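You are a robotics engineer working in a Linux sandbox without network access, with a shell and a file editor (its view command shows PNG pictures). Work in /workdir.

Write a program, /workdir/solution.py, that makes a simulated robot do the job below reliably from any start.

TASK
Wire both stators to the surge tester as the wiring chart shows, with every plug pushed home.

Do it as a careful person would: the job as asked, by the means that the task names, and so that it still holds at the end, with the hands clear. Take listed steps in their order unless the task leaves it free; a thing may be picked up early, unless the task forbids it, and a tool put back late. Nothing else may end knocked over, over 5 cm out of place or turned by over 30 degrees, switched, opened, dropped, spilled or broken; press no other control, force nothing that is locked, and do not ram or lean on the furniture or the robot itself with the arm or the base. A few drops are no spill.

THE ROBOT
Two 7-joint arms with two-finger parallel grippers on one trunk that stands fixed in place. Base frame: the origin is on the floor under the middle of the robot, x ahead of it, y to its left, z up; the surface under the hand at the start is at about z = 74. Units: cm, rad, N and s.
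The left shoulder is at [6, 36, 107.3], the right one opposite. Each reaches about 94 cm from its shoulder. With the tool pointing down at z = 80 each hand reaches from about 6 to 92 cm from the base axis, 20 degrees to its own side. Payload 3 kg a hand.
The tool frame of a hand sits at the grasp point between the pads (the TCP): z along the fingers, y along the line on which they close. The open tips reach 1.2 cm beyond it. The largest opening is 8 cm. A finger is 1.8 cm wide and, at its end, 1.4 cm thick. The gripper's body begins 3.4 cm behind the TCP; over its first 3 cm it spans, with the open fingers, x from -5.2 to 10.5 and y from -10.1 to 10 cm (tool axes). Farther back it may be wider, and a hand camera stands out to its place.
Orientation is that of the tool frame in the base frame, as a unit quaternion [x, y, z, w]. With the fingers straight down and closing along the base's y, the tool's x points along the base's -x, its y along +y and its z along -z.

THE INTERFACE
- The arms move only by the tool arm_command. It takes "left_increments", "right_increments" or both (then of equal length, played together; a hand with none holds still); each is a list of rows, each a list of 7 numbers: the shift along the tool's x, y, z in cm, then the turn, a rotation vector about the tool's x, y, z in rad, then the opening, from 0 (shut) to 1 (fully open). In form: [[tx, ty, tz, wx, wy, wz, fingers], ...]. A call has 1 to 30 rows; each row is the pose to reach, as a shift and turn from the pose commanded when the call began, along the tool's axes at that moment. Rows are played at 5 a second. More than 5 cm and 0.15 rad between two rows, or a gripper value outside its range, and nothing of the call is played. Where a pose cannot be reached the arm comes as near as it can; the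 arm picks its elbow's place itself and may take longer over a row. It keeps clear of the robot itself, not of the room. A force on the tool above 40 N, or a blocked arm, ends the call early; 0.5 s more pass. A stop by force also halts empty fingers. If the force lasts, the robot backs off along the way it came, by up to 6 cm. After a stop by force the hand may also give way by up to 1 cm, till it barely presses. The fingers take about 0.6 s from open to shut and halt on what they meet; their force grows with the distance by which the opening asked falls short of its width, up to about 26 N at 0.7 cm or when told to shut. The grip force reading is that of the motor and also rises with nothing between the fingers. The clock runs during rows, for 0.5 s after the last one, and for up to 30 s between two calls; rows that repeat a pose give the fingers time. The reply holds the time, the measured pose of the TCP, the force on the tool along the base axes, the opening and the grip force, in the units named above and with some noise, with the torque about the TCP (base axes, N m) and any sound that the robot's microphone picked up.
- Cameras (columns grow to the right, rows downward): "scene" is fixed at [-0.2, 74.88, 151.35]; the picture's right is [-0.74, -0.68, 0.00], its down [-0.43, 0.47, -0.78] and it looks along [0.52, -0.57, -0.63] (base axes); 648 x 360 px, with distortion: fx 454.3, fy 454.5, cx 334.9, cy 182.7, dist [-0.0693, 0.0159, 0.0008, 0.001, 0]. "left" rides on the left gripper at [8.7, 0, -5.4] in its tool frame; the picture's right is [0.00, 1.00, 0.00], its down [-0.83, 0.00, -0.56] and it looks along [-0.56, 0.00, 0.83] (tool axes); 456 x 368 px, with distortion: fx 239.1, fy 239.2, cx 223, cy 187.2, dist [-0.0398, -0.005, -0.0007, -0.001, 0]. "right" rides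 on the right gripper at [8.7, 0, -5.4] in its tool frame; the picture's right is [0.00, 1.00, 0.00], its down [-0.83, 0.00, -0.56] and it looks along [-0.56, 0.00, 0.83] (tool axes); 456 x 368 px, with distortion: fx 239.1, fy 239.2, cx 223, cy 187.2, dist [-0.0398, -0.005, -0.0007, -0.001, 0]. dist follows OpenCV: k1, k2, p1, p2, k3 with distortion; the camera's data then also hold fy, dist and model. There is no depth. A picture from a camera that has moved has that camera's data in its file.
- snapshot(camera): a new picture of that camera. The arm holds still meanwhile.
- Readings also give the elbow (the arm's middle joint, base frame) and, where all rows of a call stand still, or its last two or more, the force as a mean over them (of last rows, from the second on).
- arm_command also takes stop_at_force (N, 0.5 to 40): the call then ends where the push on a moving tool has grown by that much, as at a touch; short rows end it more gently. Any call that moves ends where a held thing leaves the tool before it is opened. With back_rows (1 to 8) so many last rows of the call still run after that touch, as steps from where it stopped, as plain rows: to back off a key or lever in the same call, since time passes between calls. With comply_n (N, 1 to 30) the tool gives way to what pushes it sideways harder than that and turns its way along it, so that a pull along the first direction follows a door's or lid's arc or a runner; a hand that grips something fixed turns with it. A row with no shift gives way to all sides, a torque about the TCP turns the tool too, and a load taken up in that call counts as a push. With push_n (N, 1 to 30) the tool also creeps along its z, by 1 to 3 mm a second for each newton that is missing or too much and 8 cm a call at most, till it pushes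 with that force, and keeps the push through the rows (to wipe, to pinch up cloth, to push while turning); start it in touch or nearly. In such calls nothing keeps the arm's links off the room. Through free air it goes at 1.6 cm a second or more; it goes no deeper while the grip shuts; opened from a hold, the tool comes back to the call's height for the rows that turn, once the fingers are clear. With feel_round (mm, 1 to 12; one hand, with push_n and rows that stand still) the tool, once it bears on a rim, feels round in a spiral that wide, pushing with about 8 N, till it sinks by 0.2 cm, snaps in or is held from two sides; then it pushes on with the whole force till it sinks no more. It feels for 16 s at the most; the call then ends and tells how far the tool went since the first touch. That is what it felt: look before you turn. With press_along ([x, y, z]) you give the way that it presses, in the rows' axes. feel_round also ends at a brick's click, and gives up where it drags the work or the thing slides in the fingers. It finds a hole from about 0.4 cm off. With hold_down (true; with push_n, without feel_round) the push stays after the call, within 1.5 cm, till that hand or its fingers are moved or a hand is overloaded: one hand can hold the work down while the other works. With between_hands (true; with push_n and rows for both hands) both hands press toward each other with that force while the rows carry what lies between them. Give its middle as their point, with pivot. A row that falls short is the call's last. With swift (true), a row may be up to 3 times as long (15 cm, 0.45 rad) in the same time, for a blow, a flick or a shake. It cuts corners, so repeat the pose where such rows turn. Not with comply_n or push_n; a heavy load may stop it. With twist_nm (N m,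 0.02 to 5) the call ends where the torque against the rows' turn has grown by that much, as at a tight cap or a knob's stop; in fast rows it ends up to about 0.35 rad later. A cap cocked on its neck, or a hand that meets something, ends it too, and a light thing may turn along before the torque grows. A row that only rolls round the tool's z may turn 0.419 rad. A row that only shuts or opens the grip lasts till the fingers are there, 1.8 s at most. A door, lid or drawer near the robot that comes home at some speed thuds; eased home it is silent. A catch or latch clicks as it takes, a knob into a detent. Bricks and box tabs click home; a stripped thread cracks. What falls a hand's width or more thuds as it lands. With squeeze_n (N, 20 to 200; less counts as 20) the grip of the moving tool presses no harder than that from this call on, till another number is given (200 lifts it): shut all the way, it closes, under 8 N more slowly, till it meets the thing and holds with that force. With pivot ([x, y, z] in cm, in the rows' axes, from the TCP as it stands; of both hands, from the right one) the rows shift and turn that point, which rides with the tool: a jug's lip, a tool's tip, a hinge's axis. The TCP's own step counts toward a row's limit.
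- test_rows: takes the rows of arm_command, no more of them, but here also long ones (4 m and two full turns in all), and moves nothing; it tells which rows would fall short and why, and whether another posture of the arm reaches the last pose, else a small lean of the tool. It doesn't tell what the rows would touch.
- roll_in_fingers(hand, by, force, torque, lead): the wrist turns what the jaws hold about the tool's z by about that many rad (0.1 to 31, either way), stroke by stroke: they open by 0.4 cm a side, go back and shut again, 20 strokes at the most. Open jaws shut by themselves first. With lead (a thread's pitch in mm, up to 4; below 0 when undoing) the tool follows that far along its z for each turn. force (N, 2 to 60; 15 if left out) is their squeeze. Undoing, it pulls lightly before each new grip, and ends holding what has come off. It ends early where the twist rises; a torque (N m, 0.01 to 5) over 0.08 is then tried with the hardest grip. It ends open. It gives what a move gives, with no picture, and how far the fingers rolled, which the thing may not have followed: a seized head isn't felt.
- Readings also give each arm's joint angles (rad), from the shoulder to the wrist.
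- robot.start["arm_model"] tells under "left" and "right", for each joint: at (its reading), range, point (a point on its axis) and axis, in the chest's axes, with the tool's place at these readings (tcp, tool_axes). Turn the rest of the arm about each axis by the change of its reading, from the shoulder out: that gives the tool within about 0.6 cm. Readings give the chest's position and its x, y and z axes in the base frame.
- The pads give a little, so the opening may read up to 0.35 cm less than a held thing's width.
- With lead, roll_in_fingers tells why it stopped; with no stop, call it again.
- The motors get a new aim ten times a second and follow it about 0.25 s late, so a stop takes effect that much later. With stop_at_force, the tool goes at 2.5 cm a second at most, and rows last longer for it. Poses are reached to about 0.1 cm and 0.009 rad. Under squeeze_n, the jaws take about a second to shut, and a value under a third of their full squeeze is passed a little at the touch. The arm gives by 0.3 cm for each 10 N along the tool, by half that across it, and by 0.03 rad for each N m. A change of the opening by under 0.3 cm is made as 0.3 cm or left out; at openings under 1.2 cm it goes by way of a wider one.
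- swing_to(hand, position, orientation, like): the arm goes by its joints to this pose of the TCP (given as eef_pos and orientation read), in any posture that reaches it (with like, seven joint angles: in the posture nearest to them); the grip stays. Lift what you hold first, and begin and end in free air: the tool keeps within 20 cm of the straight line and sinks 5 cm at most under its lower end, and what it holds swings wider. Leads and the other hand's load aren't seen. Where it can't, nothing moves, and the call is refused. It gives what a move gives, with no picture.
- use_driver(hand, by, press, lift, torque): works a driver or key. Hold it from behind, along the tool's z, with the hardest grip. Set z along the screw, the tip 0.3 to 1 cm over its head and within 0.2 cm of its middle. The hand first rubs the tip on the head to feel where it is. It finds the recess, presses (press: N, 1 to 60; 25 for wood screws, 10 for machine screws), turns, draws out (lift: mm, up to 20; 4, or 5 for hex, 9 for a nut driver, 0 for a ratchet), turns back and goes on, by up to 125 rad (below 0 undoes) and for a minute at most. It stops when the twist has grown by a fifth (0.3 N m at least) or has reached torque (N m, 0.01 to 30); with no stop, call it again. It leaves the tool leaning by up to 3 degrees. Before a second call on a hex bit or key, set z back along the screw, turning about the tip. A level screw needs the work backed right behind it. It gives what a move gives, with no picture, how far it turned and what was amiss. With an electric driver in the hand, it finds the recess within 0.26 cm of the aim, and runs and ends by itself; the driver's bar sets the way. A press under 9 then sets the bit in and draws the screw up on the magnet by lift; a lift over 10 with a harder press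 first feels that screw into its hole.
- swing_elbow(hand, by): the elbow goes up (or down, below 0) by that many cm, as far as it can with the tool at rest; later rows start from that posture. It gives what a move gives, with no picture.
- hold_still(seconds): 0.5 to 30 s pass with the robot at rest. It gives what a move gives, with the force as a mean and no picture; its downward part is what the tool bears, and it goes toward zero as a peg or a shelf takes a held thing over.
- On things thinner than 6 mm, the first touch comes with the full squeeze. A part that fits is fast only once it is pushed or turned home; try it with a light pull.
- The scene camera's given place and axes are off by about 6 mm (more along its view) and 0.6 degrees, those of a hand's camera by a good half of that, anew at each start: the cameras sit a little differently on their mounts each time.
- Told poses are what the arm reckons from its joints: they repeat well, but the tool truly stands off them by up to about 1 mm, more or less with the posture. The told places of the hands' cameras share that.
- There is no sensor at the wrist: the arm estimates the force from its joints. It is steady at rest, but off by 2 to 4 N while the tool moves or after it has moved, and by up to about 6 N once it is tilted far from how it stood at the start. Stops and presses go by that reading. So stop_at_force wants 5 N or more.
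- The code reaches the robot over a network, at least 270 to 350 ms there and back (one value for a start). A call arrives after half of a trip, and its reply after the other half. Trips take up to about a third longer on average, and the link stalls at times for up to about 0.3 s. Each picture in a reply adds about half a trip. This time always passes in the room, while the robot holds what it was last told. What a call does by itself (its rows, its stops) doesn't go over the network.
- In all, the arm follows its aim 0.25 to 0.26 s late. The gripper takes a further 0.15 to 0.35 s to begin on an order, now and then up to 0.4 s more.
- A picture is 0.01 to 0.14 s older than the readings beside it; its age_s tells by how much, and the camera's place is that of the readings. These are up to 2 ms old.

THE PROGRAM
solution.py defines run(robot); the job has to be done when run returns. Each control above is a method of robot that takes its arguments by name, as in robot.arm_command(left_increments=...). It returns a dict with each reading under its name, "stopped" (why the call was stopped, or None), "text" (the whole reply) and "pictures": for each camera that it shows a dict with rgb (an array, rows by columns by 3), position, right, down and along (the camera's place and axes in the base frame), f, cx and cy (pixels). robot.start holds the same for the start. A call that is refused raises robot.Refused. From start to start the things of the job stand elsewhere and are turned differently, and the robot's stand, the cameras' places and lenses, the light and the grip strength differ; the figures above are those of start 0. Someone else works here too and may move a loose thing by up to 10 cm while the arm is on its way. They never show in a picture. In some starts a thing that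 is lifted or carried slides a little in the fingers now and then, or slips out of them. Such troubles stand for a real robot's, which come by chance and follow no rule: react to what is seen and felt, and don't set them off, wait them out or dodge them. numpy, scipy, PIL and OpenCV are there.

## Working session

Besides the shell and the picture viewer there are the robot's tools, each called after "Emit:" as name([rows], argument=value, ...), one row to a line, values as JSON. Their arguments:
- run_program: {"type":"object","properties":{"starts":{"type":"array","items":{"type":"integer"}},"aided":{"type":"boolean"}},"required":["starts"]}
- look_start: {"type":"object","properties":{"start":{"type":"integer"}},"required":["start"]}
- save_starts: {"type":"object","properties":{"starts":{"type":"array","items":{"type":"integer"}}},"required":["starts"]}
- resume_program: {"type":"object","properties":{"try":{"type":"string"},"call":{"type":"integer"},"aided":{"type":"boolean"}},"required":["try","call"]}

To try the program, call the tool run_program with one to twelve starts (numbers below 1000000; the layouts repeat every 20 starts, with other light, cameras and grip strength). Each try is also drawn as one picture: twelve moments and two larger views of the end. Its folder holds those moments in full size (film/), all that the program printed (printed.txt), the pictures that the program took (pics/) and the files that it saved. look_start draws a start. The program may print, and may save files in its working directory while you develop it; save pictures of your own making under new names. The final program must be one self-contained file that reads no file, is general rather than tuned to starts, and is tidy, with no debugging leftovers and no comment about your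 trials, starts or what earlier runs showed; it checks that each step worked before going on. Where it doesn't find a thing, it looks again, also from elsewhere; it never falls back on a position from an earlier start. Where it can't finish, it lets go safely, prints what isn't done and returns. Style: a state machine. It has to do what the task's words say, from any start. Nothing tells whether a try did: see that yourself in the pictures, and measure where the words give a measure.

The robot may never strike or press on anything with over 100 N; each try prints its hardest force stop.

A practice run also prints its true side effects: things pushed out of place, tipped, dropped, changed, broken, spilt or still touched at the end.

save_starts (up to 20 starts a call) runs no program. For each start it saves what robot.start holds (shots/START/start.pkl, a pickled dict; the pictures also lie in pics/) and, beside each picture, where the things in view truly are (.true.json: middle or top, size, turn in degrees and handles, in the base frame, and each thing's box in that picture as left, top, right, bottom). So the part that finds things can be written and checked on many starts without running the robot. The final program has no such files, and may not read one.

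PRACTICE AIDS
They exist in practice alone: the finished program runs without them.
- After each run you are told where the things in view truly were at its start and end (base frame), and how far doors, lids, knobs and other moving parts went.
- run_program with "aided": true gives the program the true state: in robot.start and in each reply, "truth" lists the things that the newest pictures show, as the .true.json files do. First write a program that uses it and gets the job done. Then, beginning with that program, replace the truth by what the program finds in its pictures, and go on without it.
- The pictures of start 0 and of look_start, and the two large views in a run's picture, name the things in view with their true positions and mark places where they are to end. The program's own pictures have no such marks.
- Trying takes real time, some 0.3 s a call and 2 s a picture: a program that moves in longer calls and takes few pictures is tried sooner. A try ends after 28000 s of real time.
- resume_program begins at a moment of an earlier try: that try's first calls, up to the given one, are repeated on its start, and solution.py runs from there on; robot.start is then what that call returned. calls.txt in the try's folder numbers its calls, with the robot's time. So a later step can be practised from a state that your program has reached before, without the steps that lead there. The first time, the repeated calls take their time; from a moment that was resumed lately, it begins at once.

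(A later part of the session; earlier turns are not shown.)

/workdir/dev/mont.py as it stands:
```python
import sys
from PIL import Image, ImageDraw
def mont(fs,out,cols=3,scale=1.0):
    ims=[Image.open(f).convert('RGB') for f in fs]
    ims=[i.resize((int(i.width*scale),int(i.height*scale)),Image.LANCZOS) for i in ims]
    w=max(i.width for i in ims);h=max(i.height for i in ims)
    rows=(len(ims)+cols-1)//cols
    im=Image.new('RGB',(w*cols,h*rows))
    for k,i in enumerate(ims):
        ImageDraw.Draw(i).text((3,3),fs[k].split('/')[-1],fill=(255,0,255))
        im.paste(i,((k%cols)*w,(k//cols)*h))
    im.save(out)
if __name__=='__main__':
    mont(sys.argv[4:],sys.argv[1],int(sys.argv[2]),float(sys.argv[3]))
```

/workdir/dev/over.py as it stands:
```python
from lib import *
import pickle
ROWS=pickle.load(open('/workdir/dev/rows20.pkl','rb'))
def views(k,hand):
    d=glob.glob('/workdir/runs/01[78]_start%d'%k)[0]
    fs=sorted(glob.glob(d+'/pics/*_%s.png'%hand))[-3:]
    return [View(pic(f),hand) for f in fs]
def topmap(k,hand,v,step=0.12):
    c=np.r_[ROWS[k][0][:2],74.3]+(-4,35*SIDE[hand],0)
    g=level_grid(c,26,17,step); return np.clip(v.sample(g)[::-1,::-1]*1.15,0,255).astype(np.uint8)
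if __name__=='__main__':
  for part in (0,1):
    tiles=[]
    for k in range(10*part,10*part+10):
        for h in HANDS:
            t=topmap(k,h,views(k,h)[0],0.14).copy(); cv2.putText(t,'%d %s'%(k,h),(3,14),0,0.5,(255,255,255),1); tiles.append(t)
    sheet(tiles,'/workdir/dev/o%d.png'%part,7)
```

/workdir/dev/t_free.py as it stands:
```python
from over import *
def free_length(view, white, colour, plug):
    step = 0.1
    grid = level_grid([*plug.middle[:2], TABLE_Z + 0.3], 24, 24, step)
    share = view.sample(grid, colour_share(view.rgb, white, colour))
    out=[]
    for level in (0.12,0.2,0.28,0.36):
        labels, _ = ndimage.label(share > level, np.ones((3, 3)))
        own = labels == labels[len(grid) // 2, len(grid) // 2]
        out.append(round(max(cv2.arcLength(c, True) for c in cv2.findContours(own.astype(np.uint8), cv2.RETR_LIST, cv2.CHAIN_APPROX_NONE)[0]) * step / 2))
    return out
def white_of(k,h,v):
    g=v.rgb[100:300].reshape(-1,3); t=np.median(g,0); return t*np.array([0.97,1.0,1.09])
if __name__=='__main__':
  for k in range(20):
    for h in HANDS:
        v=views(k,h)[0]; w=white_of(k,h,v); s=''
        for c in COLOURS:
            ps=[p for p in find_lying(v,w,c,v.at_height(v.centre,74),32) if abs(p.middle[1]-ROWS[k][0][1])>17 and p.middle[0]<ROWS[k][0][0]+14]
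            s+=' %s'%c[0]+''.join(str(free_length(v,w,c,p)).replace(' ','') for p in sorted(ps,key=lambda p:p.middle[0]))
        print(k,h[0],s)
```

```bash
cd /workdir; cat dev/parts/10_head.py dev/parts/20_camera.py dev/parts/60_arms.py; cat dev/debug.py
```

```text
"""Wire two stators to the surge tester as the wiring chart shows."""
from contextlib import suppress

import cv2
import numpy as np
from scipy import ndimage
from scipy.optimize import least_squares
from scipy.spatial.transform import Rotation

UP = np.array([0.0, 0.0, 1.0])
HANDS = ("left", "right")
SIDE = {"left": 1, "right": -1}
OTHER = {"left": "right", "right": "left"}
COLOURS = ("red", "yellow", "blue", "green")

TABLE_Z = 74.0
# Sockets from left to right: their names, their places along the row and the row's height over the table.
SOCKETS = {"tester": tuple("12345678"), "fixture": ("AU", "AV", "AW", "AE", "BU", "BV", "BW", "BE")}
ALONG_ROW = {"tester": 3.8 * (3.5 - np.arange(8)),
             "fixture": np.array([13.9, 10.1, 6.3, 2.5, -2.5, -6.3, -10.1, -13.9])}
ROW_HEIGHT = {"tester": 5.0, "fixture": 6.0}
RING_RADII = {"tester": (0.47, 0.85), "fixture": (0.46, 0.9)}


def unit(v):
    v = np.asarray(v, float)
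    return v / np.linalg.norm(v)


def turn(vector):
    return Rotation.from_rotvec(vector).as_matrix()


def heading(angle):
    return np.array([np.cos(angle), np.sin(angle), 0.0])


def pointing(yaw, lean=0.0):
    """Tool axes with the fingers down. The camera looks toward the heading yaw and is raised by lean (degrees)."""
    return Rotation.from_euler("ZY", [yaw, lean], degrees=True).as_matrix() @ np.diag([-1.0, 1.0, -1.0])


def axes_along(z, x):
    """Axes with the given z, and with their x as near as can be to the given one."""
    z = unit(z)
    x = unit(np.asarray(x, float) - z * (z @ x))
    return np.column_stack([x, np.cross(z, x), z])


# ---------------------------------------------------------------- cameras

class View:
    """A picture with its camera. mount_error is the camera's shift and turn on its mount, in its own axes."""

    def __init__(self, picture, hand=None, mount_error=np.zeros(6)):
        self.hand = hand
        self.rgb = np.asarray(picture["rgb"], np.float32)
        u, _, vt = np.linalg.svd(np.column_stack([picture["right"], picture["down"], picture["along"]]))
        self.told = np.array(picture["position"], float), u @ vt
        self.focal = np.array([picture["f"], picture.get("fy", picture["f"])])
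        self.centre = np.array([picture["cx"], picture["cy"]])
        self.dist = np.array(picture.get("dist", np.zeros(5)), float)
        self.correct(mount_error)

    def correct(self, mount_error):
        position, axes = self.told
        self.position, self.axes = position + axes @ mount_error[:3], axes @ turn(mount_error[3:])

    def project(self, points):
        """Pixels of points in the base frame; points out of the field of view go far outside the picture."""
        local = (np.asarray(points, float) - self.position) @ self.axes
        depth = np.maximum(local[..., 2], 1e-3)
        x, y = local[..., 0] / depth, local[..., 1] / depth
        r2 = np.minimum(x * x + y * y, 2.5)
        k1, k2, p1, p2, k3 = self.dist
        gain = 1 + r2 * (k1 + r2 * (k2 + r2 * k3))
        u = x * gain + 2 * p1 * x * y + p2 * (r2 + 2 * x * x)
        v = y * gain + p1 * (r2 + 2 * y * y) + 2 * p2 * x * y
        return np.clip(np.stack([u, v], -1) * self.focal + self.centre, -5000, 5000)

    def ray(self, pixels):
        pixels = np.asarray(pixels, float)
        matrix = np.array([[self.focal[0], 0, self.centre[0]], [0, self.focal[1], self.centre[1]], [0, 0, 1]])
        flat = cv2.undistortPoints(pixels.reshape(-1, 1, 2), matrix, self.dist).reshape(-1, 2)
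        rays = np.c_[flat, np.ones(len(flat))] @ self.axes.T
        return (rays / np.linalg.norm(rays, axis=1)[:, None]).reshape(pixels.shape[:-1] + (3,))

    def at_height(self, pixels, z):
        rays = self.ray(pixels)
        return self.position + rays * ((z - self.position[2]) / rays[..., 2])[..., None]

    def sees(self, points, margin=3):
        pixels = self.project(points)
        return np.all((pixels > margin) & (pixels < np.array(self.rgb.shape[1::-1]) - 1 - margin), axis=-1)

    def sample(self, points, image=None):
        """The picture's values at a two-dimensional array of points."""
        pixels = self.project(points).astype(np.float32)
        return cv2.remap(self.rgb if image is None else image, pixels[..., 0], pixels[..., 1], cv2.INTER_LINEAR)


def level_grid(centre, half_x, half_y, step):
    """Points of a level rectangle, indexed by x, then y."""
    nx, ny = int(round(half_x / step)), int(round(half_y / step))
    x, y = np.meshgrid(np.arange(-nx, nx + 1) * step, np.arange(-ny, ny + 1) * step, indexing="ij")
    return np.asarray(centre, float) + np.stack([x, y, np.zeros_like(x)], -1)


# ---------------------------------------------------------------- arms

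ARM_STIFFNESS = 25.0
# Joint angles with the elbow up and the wrist well away from the ends of its range.
EASY_POSTURE = [0.4, -0.1, 0.0, 2.2, -0.4, 0.9, -1.7]


def split_yaw(hand, axes):
    """The tool's yaw, counted so that it doesn't pass the end of the wrist's range, and the rest of its turn."""
    yaw = np.arctan2(-axes[0, 1], axes[1, 1])
    middle = -SIDE[hand] * np.radians(55)
    yaw = middle + (yaw - middle + np.pi) % (2 * np.pi) - np.pi
    return yaw, turn(-yaw * UP) @ axes


def between(hand, start, end, part):
    """The pose that lies this part of the way from one pose to another."""
    (yaw0, rest0), (yaw1, rest1) = split_yaw(hand, start[1]), split_yaw(hand, end[1])
    if angle_between(start[1], end[1]) < 1.75 and abs(yaw1 - yaw0) < np.pi:
        yaw0, rest0, yaw1, rest1 = 0, start[1], 0, end[1]
    rest = rest0 @ turn(part * Rotation.from_matrix(rest0.T @ rest1).as_rotvec())
    return start[0] + part * (end[0] - start[0]), turn((yaw0 + part * (yaw1 - yaw0)) * UP) @ rest


def angle_between(axes, other):
    return Rotation.from_matrix(axes.T @ other).magnitude()


class Interrupted(Exception):
    """A move ended early: the hand met something, or what it held has left it."""


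class Touched(Interrupted):
    """A move ended at the light touch that it was feeling for."""


class Arms:
    """Both arms and their cameras."""

    def __init__(self, robot):
        self.robot, self.reading = robot, robot.start
        self.opening = {hand: robot.start[f"{hand}_gripper_width"] for hand in HANDS}
        self.mount_error = {hand: np.zeros(6) for hand in HANDS}
        self.pop_heard = False

    def pose(self, hand):
        return (np.array(self.reading[f"{hand}_eef_pos"]),
                Rotation.from_quat(self.reading[f"{hand}_orientation"]).as_matrix())

    def is_at(self, hand, pose):
        position, axes = self.pose(hand)
        return np.linalg.norm(position - pose[0]) < 0.5 and angle_between(axes, pose[1]) < 0.05

    def force(self, hand):
        return np.array(self.reading[f"{hand}_contact_force"])

    def width(self, hand):
        return self.reading[f"{hand}_gripper_width"]

    def look(self, hand):
        return View(self.robot.snapshot(camera=hand)["pictures"][hand], hand, self.mount_error[hand])

    def row(self, hand, pose):
        position, axes = self.pose(hand)
        return [*((pose[0] - position) @ axes), *Rotation.from_matrix(axes.T @ pose[1]).as_rotvec(),
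                float(np.clip(self.opening[hand] / 8, 0, 1))]

    def move(self, step=4.5, guard=None, **paths):
        """Lead one hand or both through lists of poses, leg by leg in step. A push of guard newtons interrupts it."""
        last, track = {hand: self.pose(hand) for hand in paths}, []
        for leg in range(max(map(len, paths.values()))):
            goal = {hand: path[min(leg, len(path) - 1)] for hand, path in paths.items()}
            count = max(self.rows_needed(hand, last[hand], goal[hand], step) for hand in paths)
            track += [{hand: between(hand, last[hand], goal[hand], (k + 1) / count) for hand in paths}
                      for k in range(count)]
            last = goal
        track += track[-1:] * (2 if step > 0.6 else 0)
        while track:
            rows = {hand: np.array([self.row(hand, poses[hand]) for poses in track[:30]]) for hand in paths}
            steps = np.array([np.diff(r[:, :6], axis=0, prepend=0) for r in rows.values()])
            if self.too_long(steps[:, 0]).any():
                track.insert(0, {hand: between(hand, self.pose(hand), track[0][hand], 0.5) for hand in paths})
                continue
            count = int(np.argmax(np.r_[self.too_long(steps).any(0), True]))
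            self.play({hand: r[:count] for hand, r in rows.items()}, guard)
            track = track[count:]

    @staticmethod
    def too_long(steps):
        return (np.linalg.norm(steps[..., :3], axis=-1) > 4.9) | (np.linalg.norm(steps[..., 3:], axis=-1) > 0.148)

    @staticmethod
    def rows_needed(hand, start, end, step):
        turning = angle_between(start[1], between(hand, start, end, 0.1)[1]) * 10
        return max(1, int(np.ceil(max(np.linalg.norm(end[0] - start[0]) / step, turning / 0.12))))

    def play(self, rows, guard=None, **manner):
        order = {f"{hand}_increments": np.asarray(r).tolist() for hand, r in rows.items()}
        try:
            self.reading = self.robot.arm_command(**order, **manner, **({"stop_at_force": guard} if guard else {}))
        except self.robot.Refused as refusal:
            raise Interrupted(refusal) from refusal
        self.pop_heard |= self.heard("pop")
        reason = self.reading["stopped"]
        if reason:
            raise Touched(reason) if "as much as was asked" in reason else Interrupted(reason)

    def creep(self, hand, path, force, step=0.5):
        """Lead a hand slowly through poses. Tells whether it got through without meeting that much force."""
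        try:
            self.move(step, force, **{hand: path})
        except Touched:
            return False
        return True

    def unwind(self, hand, pose):
        """Swing an arm by its joints to a pose in free air, in the posture that is nearest to the easy one."""
        with suppress(self.robot.Refused):
            self.reading = self.robot.swing_to(hand=hand, position=pose[0].tolist(), like=EASY_POSTURE,
                                               orientation=Rotation.from_matrix(pose[1]).as_quat().tolist())

    def rise(self, height, hands=HANDS):
        """Raise those of the hands that are under a height straight up to it."""
        poses = {hand: self.pose(hand) for hand in hands}
        paths = {hand: [(np.r_[position[:2], height], axes)] for hand, (position, axes) in poses.items() if position[2] < height - 1}
        if paths:
            self.move(step=3, **paths)

    def shift(self, hand, by, step=0.3, guard=None):
        """Move a hand's aim by a short way in the base frame, whatever presses on the hand."""
        count = int(np.clip(np.ceil(np.linalg.norm(by) / step), 1, 30))
        local = by @ self.pose(hand)[1]
        self.play({hand: [[*(local * (k + 1) / count), 0, 0, 0, self.opening[hand] / 8] for k in range(count)]}, guard)

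    def feel(self, hand, by, force, step=0.2):
        """Shift a hand slowly until the push on it has grown by a force. Tells whether it did."""
        try:
            self.shift(hand, by, step, force)
        except Touched:
            return True
        return False

    def press(self, hand, force, seconds=1.6, rocking=None):
        """Press straight down with a force, giving way to the sides or else rocking through a list of shifts."""
        axes = self.pose(hand)[1]
        shifts = np.zeros((round(5 * seconds), 3)) if rocking is None else rocking @ axes
        self.play({hand: [[*shift, 0, 0, 0, self.opening[hand] / 8] for shift in shifts]},
                  push_n=force, press_along=(-UP @ axes).tolist(), **({"comply_n": 3} if rocking is None else {}))

    def ease(self, hand):
        """Take the hand's aim back up by as much as the arm gives under its push."""
        self.shift(hand, max(self.force(hand)[2], 0) / ARM_STIFFNESS * UP)

    def grip(self, hand, opening):
        self.opening[hand] = opening
        self.shift(hand, np.zeros(3))

    def wait(self, seconds):
        self.reading = self.robot.hold_still(seconds=seconds)

    def heard(self, sound):
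        return sound in self.reading["text"].partition("heard:")[2]


# ================= practice wrapper (not part of the final program) =================
import pickle, base64, time, traceback
np.set_printoptions(precision=2, suppress=True, linewidth=200)
LOG = open('log.txt', 'w')
class Spy:
    def __init__(s, r, n0=0):
        s.r, s.n, s.start, s.Refused, s.t, s.truth = r, n0, r.start, r.Refused, 0, []
    def __getattr__(s, name):
        def call(**k):
            out = getattr(s.r, name)(**k); s.n += 1; s.t = out.get('t', s.t)
            if 'truth' in out: s.truth = out['truth']
            if name == 'snapshot':
                s.last = 'c%03d_%s' % (s.n, k['camera']); p = out['pictures'][k['camera']]
                log('   pic', s.last)
            if out.get('stopped') and not (k.get('stop_at_force') in (6, 7) and 'changed by' in out['stopped']): log('   STOPPED', out['stopped'][:90], k.get('stop_at_force'))
            if 'heard:' in out.get('text', ''): log('   heard', out['text'].partition('heard:')[2][:40].strip().split('\n')[0])
            return out
        return call
def log(*a):
    print('%d %.0f' % (SPY.n, SPY.t), *a, file=LOG, flush=True)
def truth_near(p, d=3):
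    c = [(np.linalg.norm(np.array(t['centre']) - p), t) for t in SPY.truth if 'tilt' in t and 'plug' in t['name']]
    c = min(c, key=lambda x: x[0], default=None)
    return (c[1]['centre'], c[1]['tilt']) if c and c[0] < d else None
def show(p):
    return None if not p else '%s ax%s s%.2f' % (p.middle, p.axis, p.support)
def wrap(owner, name, after):
    f = owner[name] if isinstance(owner, dict) else getattr(owner, name)
    def g(*a, **k):
        out = f(*a, **k); after(out, *a, **k); return out
    g.__name__ = name
    owner.__setitem__(name, g) if isinstance(owner, dict) else setattr(owner, name, g)
G = globals()
wrap(G, 'find_hanging', lambda o, *a: log('   hanging', show(o), o and ('centre', o.at([0, 0, .4]), truth_near(o.middle))))
wrap(G, 'find_chart', lambda o, *a: log('   chart', o))
wrap(G, 'read_chart', lambda o, *a: log('   wiring', o))
wrap(G, 'free_part', lambda o, v, w, c, p: log('   free', v.hand, c, round(o[0]), o[1] - {c}, p.middle, '%.2f' % p.support) if o[0] < 42 else None)
wrap(G, 'fit_row', lambda o, r, p, rings: log('   row', r, sorted(rings), (o - p) * [1, 1, 1, 57]))
wrap(Job, 'measure_rows', lambda o, j, h: log('   rows', h, j.rows[h], j.arms.mount_error[h] * [1, 1, 1, 100, 100, 100], j.white[h]))
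def _held(o, j, v, g, z=None):
    w = o and o.carried_by(*j.arms.pose(v.hand))
    log('   held', v.hand, show(o), 'w', j.arms.width(v.hand), 'pinned' if z else '', o and ('centre', w.at([0, 0, .4]), 'tilt %.0f' % np.degrees(np.arccos(-w.axis[2])), truth_near(w.middle)))
wrap(Job, 'measure_held', _held)
wrap(Job, 'note_failure', lambda o, j, r, weight=1: log('   FAILURE', str(r)[:100]))
def _shift(o, A, h, by, *a):
    if False: log('   shift', by, 'tip', JOB.tip(h) - getattr(SPY, 'socket', 0), 'F', A.force(h), truth_near(JOB.tip(h), 5))
wrap(Arms, 'shift', _shift)
def _move(o, A, step=0, guard=None, **paths):
    for h, path in paths.items():
        p, R = A.pose(h); e, a = p - path[-1][0], np.degrees(angle_between(R, path[-1][1]))
        if np.linalg.norm(e) > 0.5 or a > 2: log('   SHORT', h, e, '%.0f deg' % a, 'goal', path[-1][0], A.reading[h + '_joint angles'], A.reading['text'].partition('as far as the arm can')[2][:90].replace('\n', ' '))
wrap(Arms, 'move', _move)
wrap(Arms, 'unwind', lambda o, A, h, p: log('   unwound', h, A.reading[h + '_joint angles'], A.is_at(h, p)))
wrap(Job, 'slip_out', lambda o, j, h, t: log('   slipped out', h, j.arms.pose(h)[0], j.arms.force(h)))
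wrap(Arms, 'wait', lambda o, A, s: log('   waited', A.force('left'), A.force('right')) if max(np.linalg.norm(A.force(h)) for h in HANDS) > 5 else None)
wrap(Arms, 'feel', lambda o, A, h, by, *a: log('   feel', h, by, o, 'at', A.pose(h)[0], 'F', A.force(h), *(('tip', JOB.tip(h) - getattr(SPY, 'socket', 0), truth_near(JOB.tip(h), 5)) if JOB.held.get(h) else ())))
wrap(G, 'locate', lambda o, *a: log('   located', show(o), ('centre', o.at([0, 0, .4]), 'tilt %.0f' % np.degrees(np.arccos(-o.axis[2])), truth_near(o.middle))))
wrap(Arms, 'grip', lambda o, A, h, w: log('   grip', h, w, '->', A.width(h), A.reading[h + '_grip_force'], A.pose(h)[0], 'F', A.force(h)))
wrap(Arms, 'press', lambda o, A, h, f, s=0, rocking=None: log('   press', f, 'rock' if rocking is not None else '', 'tip', JOB.tip(h) - getattr(SPY, 'socket', 0), 'F', A.force(h), truth_near(JOB.tip(h), 5)))
wrap(Job, 'survey_socket', lambda o, j, h, e: (setattr(SPY, 'socket', o[0]), log('   cords', h, e, o[0], len(o[1]), 'nearest %.2f' % distance_to(o[1], o[0]))))
wrap(Job, 'sweep', lambda o, j, h, e, r: log('   swept', r))
wrap(Job, 'insert', lambda o, j, h, p: log('   INSERT', j.link, 'miss', p - SPY.socket, 'depth %.2f' % o[0], o[1], 'F', j.arms.force(h), truth_near(j.tip(h) + 2.9 * UP, 2)))
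wrap(Job, 'touch_deck', lambda o, j, h, s, c: log('   touched', o, show(j.held[h])))
STATES = {}
def spy_state(name):
    f = getattr(Job, name)
    def g(j, *a):
        d = {k: v for k, v in j.__dict__.items() if k not in ('arms', 'overview')}
        pack = lambda x: ({'_cls': type(x).__name__, **{k: pack(v) for k, v in x.__dict__.items()}} if isinstance(x, (Plug, Grasp)) else
                          {k: pack(v) for k, v in x.items()} if isinstance(x, dict) else tuple(map(pack, x)) if isinstance(x, tuple) else x)
        STATES[SPY.n, name] = pickle.dumps((pack(d), pack(a), dict(j.arms.opening), j.arms.mount_error, {k: v for k, v in j.arms.reading.items() if k not in ('pictures', 'truth')}))
        pickle.dump(STATES, open('states.pkl', 'wb'))
        extra = (a[0].hand, 'back', int(a[0].on_cord), 'cost %.1f' % a[0].cost, a[0].pose[0], 'z', a[0].pose[1][:, 2]) if name == 'pick_up' else a[2:] if name == 'take_hanging' else ''
        log('STATE', name, j.link, *extra)
        if name == 'choose_lead' and len(j.filled) >= 2 * STOP_AFTER and j.to_do: raise GiveUp('practice stop')
        if SPY.t > 2700 and name != 'let_go': raise GiveUp('too long')
        return f(j, *a)
    setattr(Job, name, g)
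for n in STATE_NAMES: spy_state(n)
def unpack(x):
    if isinstance(x, dict) and '_cls' in x:
        o = object.__new__(G[x['_cls']]); o.__dict__.update({k: unpack(v) for k, v in x.items() if k != '_cls'}); return o
    return {k: unpack(v) for k, v in x.items()} if isinstance(x, dict) else tuple(map(unpack, x)) if isinstance(x, tuple) else x
_init = Job.__init__
def run(robot):
    global SPY, JOB
    SPY = Spy(robot); t0 = time.time()
    if RESUME:
        loaded = [(n, name, pickle.loads(base64.b64decode(blob))) for n, name, blob in RESUME]
        n, name, (d, a, opening, mount, reading) = min(loaded, key=lambda x: abs(x[2][4]['t'] - robot.start.get('t', 0)))
        SPY.n = n; SPY.start = robot.start if 'left_eef_pos' in robot.start else reading
    JOB = job = Job(SPY); first = job.survey
    if RESUME:
        job.__dict__.update(unpack(d)); job.arms.opening, job.arms.mount_error = opening, mount
        first = lambda: getattr(job, name)(*unpack(a))
        if getattr(job, 'grasp', None): job.lifter = job.grasp.hand
        if 'FIRST' in G: first = G['FIRST'](job, n) or first
    try:
        job.run(first)
    except GiveUp as reason:
        print('Not done:', reason); log('GIVEUP', reason)
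        if 'practice' not in str(reason): job.let_go()
    except Exception:
        print(traceback.format_exc()[-900:]); log(traceback.format_exc())
    print('filled', len(job.filled), 'real', round(time.time() - t0))
```

```bash
cd /workdir; for s in 42 43 44 47 48 49 54 57; do echo "== $s"; grep -E "FAILURE|GIVEUP|heard [^s]|STOPPED|Traceback|SHORT|slipped|STATE (draw_back|let_hang|lay_down|unplug)|INSERT.*False" runs/024_start$s/log.txt | cut -c1-200 | head -40; tail -1 runs/024_start$s/log.txt | cut -c1-200; done
```

```text
== 42
252 525    FAILURE the hanging plug could not be gripped
333 702    FAILURE the hanging plug could not be gripped
764 1602    INSERT (7, 7, 'green') miss [0. 0. 0.] depth 0.47 False F [ 3.9 -3.4  4.2] None
819 1750    pic c819_right
== 43
228 502    FAILURE the hanging plug could not be gripped
440 951    FAILURE the hanging plug could not be gripped
789 1736    pic c789_right
== 44
118 275    FAILURE a lead could not be picked up
144 329    FAILURE the hanging plug could not be gripped
359 798    FAILURE the hanging plug could not be gripped
598 1336    INSERT (3, 5, 'yellow') miss [0. 0. 0.] depth 0.01 False F [ 0.4 -3.4  0.1] None
611 1357    INSERT (3, 5, 'yellow') miss [0. 0. 0.] depth -0.02 False F [ 1.2 -4.7  2.6] None
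626 1386    INSERT (3, 5, 'yellow') miss [-0.22  0.    0.  ] depth 0.00 False F [-0.4 -2.4  1.9] None
791 1750    FAILURE the hanging plug could not be gripped
803 1769    FAILURE the hanging plug could not be gripped
867 1933    pic c867_right
== 47
318 719    FAILURE the hanging plug could not be gripped
515 1166 STATE draw_back (3, 5, 'yellow')
517 1172    FAILURE a plug could not be brought into the open
530 1199    FAILURE a lead could not be picked up
531 1201    SHORT left [-0.19  0.06 -0.55] 0 deg goal [67.9  29.23 94.  ] [-0.267, 0.391, 0.344, 1.953, 0.183, 0.805, -0.967] 
807 1841    pic c807_right
== 48
221 508    FAILURE the hanging plug could not be gripped
297 689    FAILURE a lead could not be picked up
311 722    FAILURE a lead could not be picked up
410 956    FAILURE a lead could not be picked up
504 1176 STATE draw_back (3, 5, 'yellow')
506 1183    FAILURE a plug could not be brought into the open
520 1214    FAILURE a lead could not be picked up
534 1248    FAILURE a lead could not be picked up
718 1685    FAILURE a lead could not be picked up
727 1708    FAILURE a lead could not be picked up
736 1730    FAILURE a lead could not be picked up
748 1754    FAILURE a lead could not be picked up
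757 1773    FAILURE a lead could not be picked up
766 1795    FAILURE a lead could not be picked up
775 1818    FAILURE a lead could not be picked up
787 1842    FAILURE a lead could not be picked up
804 1866    SHORT left [ 2.01  4.38 -0.99] 0 deg goal [ 38.53  12.16 100.  ] [0.026, -0.208, 0.637, 2.471, -0.293, 1.155, -0.775] : row 6 (row 6: the arm would meet the other arm; short by 0.8 cm and 
804 1866    SHORT right [ 1.63 -3.76 -0.79] 0 deg goal [ 38.57 -11.83 100.  ] [0.03, -0.208, 0.653, 2.461, -0.279, 1.164, -0.77] : row 6 (row 6: the arm would meet the other arm; short by 0.8 cm and 0
808 1874    FAILURE a lead could not be picked up
817 1896    FAILURE a lead could not be picked up
832 1924    FAILURE a lead could not be picked up
841 1946    FAILURE a lead could not be picked up
850 1967    FAILURE a lead could not be picked up
862 1989    FAILURE a lead could not be picked up
871 2006    FAILURE a lead could not be picked up
880 2026    FAILURE a lead could not be picked up
889 2047    FAILURE a lead could not be picked up
898 2068    FAILURE a lead could not be picked up
907 2089    FAILURE a lead could not be picked up
916 2112    FAILURE a lead could not be picked up
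933 2139    SHORT left [ 2.08  4.68 -1.09] 0 deg goal [ 38.53  12.16 100.  ] [0.012, -0.215, 0.646, 2.48, -0.295, 1.148, -0.782] : row 6 (row 6: the arm would meet the other arm; short by 1.0 cm and 0
933 2139    SHORT right [ 1.76 -3.65 -0.96] 0 deg goal [ 38.57 -11.83 100.  ] [0.028, -0.192, 0.658, 2.45, -0.29, 1.171, -0.754] : row 6 (row 6: the arm would meet the other arm; short by 1.0 cm and 0
937 2147 GIVEUP a lead could not be picked up
937 2147 STATE let_go (3, 5, 'yellow')
== 49
138 298    FAILURE the hanging plug could not be gripped
223 491 STATE draw_back (4, 2, 'blue')
225 497    FAILURE a plug could not be brought into the open
410 909 STATE draw_back (1, 4, 'red')
412 914    FAILURE a plug could not be brought into the open
424 936 STATE draw_back (1, 4, 'red')
426 942    FAILURE a plug could not be brought into the open
456 994    FAILURE the hanging plug could not be gripped
566 1220    FAILURE the hanging plug could not be gripped
736 1606    FAILURE a lead could not be picked up
748 1630 STATE draw_back (1, 4, 'red')
750 1636    FAILURE a plug could not be brought into the open
762 1657 STATE draw_back (1, 4, 'red')
764 1662    FAILURE a plug could not be brought into the open
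879 1921    pic c879_right
== 54
719 1595    FAILURE the hanging plug could not be gripped
813 1815    pic c813_right
== 57
234 514    FAILURE the hanging plug could not be gripped
386 828    INSERT (3, 5, 'yellow') miss [0. 0. 0.] depth 0.02 False F [-1.1  1.5  3. ] None
397 846    INSERT (3, 5, 'yellow') miss [0. 0. 0.] depth 0.01 False F [ 1.4 -0.5  5. ] None
410 868    INSERT (3, 5, 'yellow') miss [-0.22  0.    0.  ] depth 0.01 False F [ 1.  -1.1  4.6] None
425 898    INSERT (3, 5, 'yellow') miss [0.22 0.   0.  ] depth 0.80 False F [ 3.4 -1.2  7.1] None
537 1146    INSERT (4, 2, 'blue') miss [0. 0. 0.] depth 1.40 False F [ 4.7 -1.   5. ] None
741 1588    FAILURE the hanging plug could not be gripped
792 1700    INSERT (6, 3, 'green') miss [0. 0. 0.] depth 1.54 False F [ 3.5 -1.2  6.2] None
811 1745    INSERT (6, 3, 'green') miss [0. 0. 0.] depth 1.59 False F [ 3.3 -2.3  6.2] None
939 2060    pic c939_right
```

```bash
cd /workdir; awk '$1>=280 && $1<=320 || $1>=395 && $1<=412 || $1>=490 && $1<=540 || $1>=705 && $1<=800' runs/024_start48/log.txt | cut -c1-220; cat dev/pics.py; cat dev/t_crowd.py; cat dev/t_opt.py
```

```text
281 638    feel left [-0.  -0.  -1.9] True at [50.23 10.9  83.36] F [-0.6 -0.8 -0.4] tip [ 0.11 -0.01 -0.73] None
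282 640    press 12  tip [ 0.1  -0.   -1.27] F [ 0.1  0.3 10.8] None
283 642    heard snap
283 642    press 23  tip [ 0.11 -0.01 -1.78] F [-1.3  2.2 23.6] None
284 645    press 23  tip [ 0.11 -0.01 -1.78] F [-1.   1.6 21. ] None
285 646    INSERT (2, 1, 'yellow') miss [0. 0. 0.] depth 1.78 True F [ 2.4 -2.1 -0.3] None
286 648    grip left 2.4 -> 2.45 0.1 [50.22 10.9  82.31] F [-1.4 -0.5  0.9]
286 648 STATE withdraw None
288 668 STATE take_stock None
289 670 STATE choose_lead None
291 676    unwound left [-0.113, -0.387, 0.374, 2.449, -0.361, 1.196, -1.183] True
292 679    unwound right [-0.119, -0.386, 0.382, 2.445, -0.358, 1.197, -1.183] True
294 680    pic c294_left
295 680    pic c295_right
295 680    free right yellow 42 set() [ 49.43 -23.78  74.58] 0.98
295 680    free right yellow 42 set() [ 51.09 -22.55  74.58] 0.96
295 680    free right yellow 42 set() [ 58.13 -34.93  74.6 ] 0.71
295 680 STATE pick_up (3, 5, 'yellow') right back 0 cost 0.0 [ 58.29 -35.19  75.4 ] z [ 0.  0. -1.]
297 689    pic c297_right
297 689    FAILURE a lead could not be picked up
297 689 STATE choose_lead (3, 5, 'yellow')
300 696    unwound left [-0.108, -0.386, 0.37, 2.449, -0.367, 1.196, -1.183] True
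301 697    unwound right [-0.115, -0.386, 0.38, 2.445, -0.36, 1.199, -1.182] True
303 699    pic c303_left
304 699    pic c304_right
304 699    free right yellow 42 set() [ 51.09 -22.53  74.58] 0.97
304 699    free right yellow 42 set() [ 58.25 -35.12  74.6 ] 0.70
304 699 STATE pick_up (3, 5, 'yellow') right back 1 cost 2.3 [ 60.83 -38.8   75.2 ] z [ 0.  0. -1.]
306 708    pic c306_right
310 721    grip right 0 -> 0.31 24.0 [ 58.07 -34.78  75.45] F [ 0.  -1.7 -0.9]
311 722    grip right 2.1 -> 2.11 0.1 [ 58.07 -34.78  75.45] F [ 0.  -1.6 -0.9]
311 722    FAILURE a lead could not be picked up
311 722 STATE choose_lead (3, 5, 'yellow')
314 732    unwound left [-0.101, -0.384, 0.361, 2.447, -0.37, 1.197, -1.18] True
315 734    unwound right [-0.113, -0.389, 0.377, 2.449, -0.356, 1.194, -1.185] True
317 736    pic c317_left
318 736    pic c318_right
318 736    free right yellow 40 set() [ 51.11 -22.58  74.58] 0.95
318 736    free right yellow 40 set() [ 49.43 -23.77  74.58] 0.98
318 736    free right yellow 40 set() [ 57.1  -33.81  74.59] 0.65
318 736 STATE pick_up (4, 2, 'blue') left back 0 cost 0.0 [46.88 25.95 75.4 ] z [ 0.  0. -1.]
320 744    pic c320_left
395 907    press 12  tip [ 0.08 -0.01 -1.2 ] F [-2.3  1.   6.4] None
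396 909    heard snap
396 909    press 23  tip [ 0.08  0.02 -1.81] F [-3.   2.7 22.9] None
397 912    press 23  tip [ 0.08  0.04 -1.81] F [-1.3  0.9 22.2] None
398 913    INSERT (4, 2, 'blue') miss [0. 0. 0.] depth 1.81 True F [ 2.5 -3.9  1.7] None
399 916    grip left 2.4 -> 2.41 0.2 [50.07  7.03 82.31] F [-0.2 -2.   1.1]
399 916 STATE withdraw None
401 936 STATE take_stock None
402 937 STATE choose_lead None
404 944    unwound left [-0.113, -0.387, 0.374, 2.45, -0.361, 1.19, -1.189] True
405 946    unwound right [-0.119, -0.387, 0.384, 2.449, -0.36, 1.192, -1.185] True
407 948    pic c407_left
408 948    pic c408_right
408 948    free right yellow 40 set() [ 49.43 -23.78  74.59] 0.98
408 948    free right yellow 40 set() [ 51.1  -22.56  74.57] 0.96
408 948    free right yellow 40 set() [ 56.54 -32.94  74.6 ] 0.71
408 948 STATE pick_up (3, 5, 'yellow') right back 0 cost 0.0 [ 56.7  -33.19  75.4 ] z [ 0.  0. -1.]
410 956    pic c410_right
410 956    FAILURE a lead could not be picked up
410 956 STATE choose_lead (3, 5, 'yellow')
490 1129    grip right 2.4 -> 2.45 0.1 [50.26 -9.42 82.48] F [-1.1 -1.1 -0.2]
490 1129 STATE withdraw None
492 1149 STATE take_stock None
493 1150 STATE choose_lead None
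495 1156    unwound left [-0.113, -0.387, 0.375, 2.45, -0.367, 1.192, -1.183] True
496 1159    unwound right [-0.112, -0.389, 0.379, 2.45, -0.363, 1.192, -1.18] True
498 1161    pic c498_left
499 1161    pic c499_right
499 1161    free right yellow 40 set() [ 49.43 -23.78  74.59] 0.98
499 1161    free right yellow 40 set() [ 51.09 -22.56  74.58] 0.97
499 1161    free right yellow 40 set() [ 56.41 -32.83  74.6 ] 0.72
499 1161 STATE pick_up (3, 5, 'yellow') right back 1 cost 2.3 [ 60.77 -38.93  75.2 ] z [ 0.  0. -1.]
501 1169    pic c501_right
504 1176    grip right 0 -> 0.31 23.5 [ 60.02 -37.76  75.21] F [-0.9 -1.7 -0.5]
504 1176 STATE draw_back (3, 5, 'yellow')
506 1183    grip right 1.3 -> 1.29 0.1 [ 64.15 -43.41  75.74] F [-0.6 -0.9 -0.3]
506 1183    FAILURE a plug could not be brought into the open
506 1183 STATE choose_lead (3, 5, 'yellow')
509 1189    unwound left [-0.108, -0.386, 0.368, 2.45, -0.361, 1.196, -1.187] True
510 1191    unwound right [-0.141, -0.389, 0.403, 2.445, -0.349, 1.196, -1.194] True
512 1192    pic c512_left
513 1192    pic c513_right
513 1192    free right yellow 29 set() [ 57.59 -34.54  74.59] 0.84
513 1192 STATE pick_up (3, 5, 'yellow') right back 1 cost 2.4 [ 61.4 -39.8  75.2] z [ 0.  0. -1.]
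515 1199    pic c515_right
519 1212    grip right 0 -> 0.27 23.6 [ 58.86 -36.48  76.02] F [-0.8 -0.9 -0.2]
520 1214    grip right 2.1 -> 2.07 0.1 [ 58.86 -36.48  76.03] F [-0.8 -0.9 -0.2]
520 1214    FAILURE a lead could not be picked up
520 1214 STATE choose_lead (3, 5, 'yellow')
523 1223    unwound left [-0.098, -0.384, 0.361, 2.447, -0.37, 1.201, -1.182] True
524 1225    unwound right [-0.11, -0.386, 0.375, 2.447, -0.361, 1.197, -1.18] True
526 1227    pic c526_left
527 1227    pic c527_right
527 1227    free right yellow 30 set() [ 57.97 -34.55  74.59] 0.76
527 1227 STATE pick_up (3, 5, 'yellow') right back 1 cost 2.2 [ 61.13 -39.02  75.2 ] z [ 0.  0. -1.]
529 1233    pic c529_right
533 1246    grip right 0 -> 0.34 24.0 [ 57.94 -34.38  75.38] F [-1.9 -0.6  0.2]
534 1248    grip right 2.1 -> 2.14 0.1 [ 57.94 -34.38  75.38] F [-2.  -0.7  0.1]
534 1248    FAILURE a lead could not be picked up
534 1248 STATE choose_lead (3, 5, 'yellow')
537 1258    unwound left [-0.091, -0.384, 0.351, 2.449, -0.368, 1.196, -1.178] True
538 1260    unwound right [-0.108, -0.384, 0.375, 2.445, -0.361, 1.197, -1.183] True
540 1262    pic c540_left
705 1642    press 23  tip [ 0.05  0.02 -1.78] F [-1.  -3.3 22.4] None
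706 1644    INSERT (7, 7, 'green') miss [0. 0. 0.] depth 1.78 True F [ 0.9 -0.2  2.3] None
707 1645    grip right 2.4 -> 2.45 0.0 [ 50.44 -13.29  82.58] F [-2.2 -0.8  0.8]
707 1645 STATE withdraw None
709 1665 STATE take_stock None
710 1666 STATE choose_lead None
712 1672    unwound left [-0.119, -0.391, 0.379, 2.452, -0.365, 1.19, -1.187] True
713 1675    unwound right [-0.115, -0.386, 0.379, 2.445, -0.356, 1.196, -1.189] True
715 1677    pic c715_left
716 1677    pic c716_right
716 1677    free right yellow 29 set() [ 55.71 -31.25  74.6 ] 0.58
716 1677 STATE pick_up (3, 5, 'yellow') right back 0 cost 0.5 [ 56.04 -31.62  75.4 ] z [ 0.  0. -1.]
718 1685    pic c718_right
718 1685    FAILURE a lead could not be picked up
718 1685 STATE choose_lead (3, 5, 'yellow')
721 1695    unwound left [-0.112, -0.387, 0.368, 2.449, -0.363, 1.196, -1.192] True
722 1696    unwound right [-0.101, -0.38, 0.368, 2.445, -0.37, 1.201, -1.176] True
724 1698    pic c724_left
725 1698    pic c725_right
725 1698    free right yellow 29 set() [ 55.82 -31.3   74.6 ] 0.59
725 1698    free right yellow 29 set() [ 57.05 -32.85  74.59] 0.55
725 1698 STATE pick_up (3, 5, 'yellow') right back 0 cost 3.5 [ 56.14 -31.69  75.4 ] z [ 0.  0. -1.]
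727 1708    pic c727_right
727 1708    FAILURE a lead could not be picked up
727 1708 STATE choose_lead (3, 5, 'yellow')
730 1718    unwound left [-0.103, -0.387, 0.365, 2.45, -0.368, 1.196, -1.178] True
731 1719    unwound right [-0.112, -0.382, 0.379, 2.443, -0.361, 1.199, -1.176] True
733 1721    pic c733_left
734 1721    pic c734_right
734 1721    free right yellow 29 set() [ 55.97 -31.39  74.61] 0.55
734 1721 STATE pick_up (3, 5, 'yellow') right back 0 cost 6.4 [ 56.16 -31.69  75.56] z [ 0.11 -0.17 -0.98]
736 1730    pic c736_right
736 1730    FAILURE a lead could not be picked up
736 1730 STATE choose_lead (3, 5, 'yellow')
739 1740    unwound left [-0.096, -0.387, 0.356, 2.45, -0.37, 1.197, -1.176] True
740 1742    unwound right [-0.113, -0.382, 0.38, 2.443, -0.365, 1.199, -1.18] True
742 1744    pic c742_left
743 1744    pic c743_right
745 1748    pic c745_left
746 1748    pic c746_right
746 1748    free right yellow 38 set() [ 59.78 -36.95  74.61] 0.56
746 1748 STATE pick_up (3, 5, 'yellow') right back 0 cost 3.2 [ 60.08 -37.28  75.56] z [-0.14  0.15 -0.98]
748 1754    pic c748_right
748 1754    FAILURE a lead could not be picked up
748 1754 STATE choose_lead (3, 5, 'yellow')
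751 1761    unwound left [-0.093, -0.386, 0.353, 2.449, -0.37, 1.197, -1.185] True
752 1762    unwound right [-0.12, -0.386, 0.384, 2.445, -0.356, 1.197, -1.187] True
754 1764    pic c754_left
755 1764    pic c755_right
755 1764    free right yellow 29 set() [ 55.92 -31.57  74.6 ] 0.60
755 1764 STATE pick_up (3, 5, 'yellow') right back 0 cost 9.3 [ 55.73 -31.34  75.4 ] z [ 0.  0. -1.]
757 1773    pic c757_right
757 1773    FAILURE a lead could not be picked up
757 1773 STATE choose_lead (3, 5, 'yellow')
760 1783    unwound left [-0.124, -0.391, 0.384, 2.452, -0.363, 1.19, -1.183] True
761 1784    unwound right [-0.113, -0.382, 0.38, 2.443, -0.363, 1.199, -1.18] True
763 1786    pic c763_left
764 1786    pic c764_right
764 1786    free right yellow 29 set() [ 52.77 -28.68  74.59] 0.58
764 1786    free right yellow 29 set() [ 56.14 -31.43  74.61] 0.65
764 1786 STATE pick_up (3, 5, 'yellow') right back 0 cost 12.3 [ 56.01 -31.16  75.4 ] z [ 0.  0. -1.]
766 1795    pic c766_right
766 1795    FAILURE a lead could not be picked up
766 1795 STATE choose_lead (3, 5, 'yellow')
769 1805    unwound left [-0.115, -0.386, 0.374, 2.447, -0.36, 1.197, -1.187] True
770 1806    unwound right [-0.105, -0.38, 0.372, 2.442, -0.361, 1.203, -1.18] True
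772 1808    pic c772_left
773 1808    pic c773_right
773 1808    free right yellow 29 set() [ 55.67 -31.19  74.6 ] 0.58
773 1808 STATE pick_up (3, 5, 'yellow') right back 0 cost 8.1 [ 54.86 -30.3   76.05] z [ 0.28 -0.33 -0.9 ]
775 1818    pic c775_right
775 1818    FAILURE a lead could not be picked up
775 1818 STATE choose_lead (3, 5, 'yellow')
778 1828    unwound left [-0.105, -0.387, 0.367, 2.452, -0.37, 1.192, -1.185] True
779 1830    unwound right [-0.113, -0.384, 0.38, 2.445, -0.361, 1.199, -1.176] True
781 1832    pic c781_left
782 1832    pic c782_right
784 1836    pic c784_left
785 1836    pic c785_right
785 1836    free right yellow 38 set() [ 59.97 -37.14  74.62] 0.57
785 1836 STATE pick_up (3, 5, 'yellow') right back 0 cost 6.0 [ 60.17 -37.37  75.4 ] z [ 0.  0. -1.]
787 1842    pic c787_right
787 1842    FAILURE a lead could not be picked up
787 1842 STATE choose_lead (3, 5, 'yellow')
790 1849    unwound left [-0.099, -0.387, 0.358, 2.45, -0.365, 1.196, -1.183] True
791 1850    unwound right [-0.113, -0.386, 0.379, 2.447, -0.363, 1.194, -1.182] True
793 1852    pic c793_left
794 1852    pic c794_right
796 1856    pic c796_left
797 1856    pic c797_right
799 1860    pic c799_left
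800 1860    pic c800_right
"""pics.py RUN out cols scale call... : montage of the pictures taken at these log call numbers (nearest)"""
import sys,glob,re
sys.path.insert(0,'/workdir/dev')
from mont import mont
def table(run):
    d=glob.glob('/workdir/runs/%s*'%run)[0]
    names=re.findall(r'pic c(\d+)_(\w+)',open(d+'/log.txt').read())
    fs=sorted(glob.glob(d+'/pics/*.png'),key=lambda f:int(f.split('/')[-1].split('_')[0]))
    fs=fs[len(fs)-len(names):]
    return {int(n):f for (n,h),f in zip(names,fs)}
if __name__=='__main__':
    t=table(sys.argv[1]); fs=[t[min(t,key=lambda k:abs(k-int(c)))] for c in sys.argv[5:]]
    print(fs); mont(fs,sys.argv[2],int(sys.argv[3]),float(sys.argv[4]))
from t_opt import *
import re
def unpack(x):
    if isinstance(x, dict) and '_cls' in x:
        o = object.__new__(globals()[x['_cls']]); o.__dict__.update({k: unpack(v) for k, v in x.items() if k != '_cls'}); return o
    return {k: unpack(v) for k, v in x.items()} if isinstance(x, dict) else tuple(map(unpack, x)) if isinstance(x, tuple) else x
for run in sys.argv[1:]:
    d=glob.glob('/workdir/runs/%s*'%run)[0]; S=pickle.load(open(d+'/states.pkl','rb')); L=open(d+'/log.txt').read()
    for key in S:
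        if key[1]!='pick_up': continue
        j=job_at(run,key); pl=unpack(pickle.loads(S[key])[1])[0]; v=view_at(run,j,key[0]+2,pl.hand)
        ps=j.lying_plugs(v,j.colour,pl.plug.middle,4); p=min(ps,key=lambda p:np.linalg.norm(p.middle-pl.plug.middle),default=None)
        g=p and j.plan_grasp(v,j.colour,p)
        out=re.search(r'\n%d \d+ +grip \w+ 0 -> (\S+) \S+ \[(.*?)\]'%(key[0]+5),L)
        s=''
        if g:
            leads=np.maximum(any_lead(v.rgb,j.white[pl.hand])-0.25,0); pos,ax=g.pose; way=-unit(ax[:,0]*[1,1,0]); pt=pos*[1,1,0]+0.7*ax[:,2]*[1,1,0]+74.6*UP
            al,ac=np.meshgrid(np.linspace(-1.1,1.1,17),np.linspace(g.opening/2-.1,g.opening/2+1.5,8))
            s='cord %d cost %.1f crowd %.3f'%(g.on_cord,g.cost,max(v.sample(pt+al[...,None]*way+sd*ac[...,None]*np.cross(UP,way),leads).mean() for sd in (1,-1)))
        if pl.cost>0.6 or (g and g.cost>0.6): print(run,key[0],j.colour,'planned',int(pl.on_cord),'%.1f'%pl.cost,'|',s,'|',out and (out[1],out[2].split()[-1]))
from over import *
from t_free import white_of
from pics import table
import sys,types
CH=pickle.load(open('/workdir/dev/charts20.pkl','rb'))
W=[(0,0,'red'),(1,4,'red'),(2,1,'yellow'),(3,5,'yellow'),(4,2,'blue'),(5,6,'blue'),(6,3,'green'),(7,7,'green')]
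def job_at(run,key):
    S=pickle.load(open(glob.glob('/workdir/runs/%s*/states.pkl'%run)[0],'rb')); d,a,o,m,r=pickle.loads(S[key])
    j=Job(types.SimpleNamespace(start=r)); j.__dict__.update(d); j.arms.mount_error=m; return j
def view_at(run,j,call,hand):
    return View(pic(table(run)[call]),hand,j.arms.mount_error[hand])
if __name__=='__main__':
  for run,key,calls in (('020_start25',(703,'choose_lead'),(705,706)),('020_start30',(270,'choose_lead'),(272,273))):
    j=job_at(run,key)
    for c,h in zip(calls,HANDS):
        for cost,link,g in j.options(view_at(run,j,c,h)): print(run,h,round(cost,1),link,g.on_cord,round(g.cost,1),g.pose[0],'back %.1f'%np.linalg.norm(g.pose[0]-g.plug.middle))
  j=job_at('020_start25',(706,'pick_up'))
  for c in (708,743):
    v=view_at('020_start25',j,c,'left')
    for p in j.lying_plugs(v,'green',v.at_height(v.centre,74),12):
        g=j.plan_grasp(v,'green',p); print(c,p.middle,g.on_cord,round(g.cost,1),'back %.1f'%np.linalg.norm(g.pose[0]-g.plug.middle))
  j=job_at('020_start30',(341,'take_hanging'))
  for c in (343,347,354,361,374,381,388,298,312):
    v=view_at('020_start30',j,c,'left'); p=find_hanging(v,j.white['left'],'red',np.array([62,0,101.]),5); print(c,p and (p.middle,p.axis,round(p.support,2)))
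```

```bash
cd /workdir/dev; python3 pics.py 024_start48 /tmp/a.png 3 1.4 295 297 306 499 513 716
```

```text
['/workdir/runs/024_start48/pics/339_right.png', '/workdir/runs/024_start48/pics/341_right.png', '/workdir/runs/024_start48/pics/351_right.png', '/workdir/runs/024_start48/pics/553_right.png', '/workdir/runs/024_start48/pics/567_right.png', '/workdir/runs/024_start48/pics/776_right.png']
```

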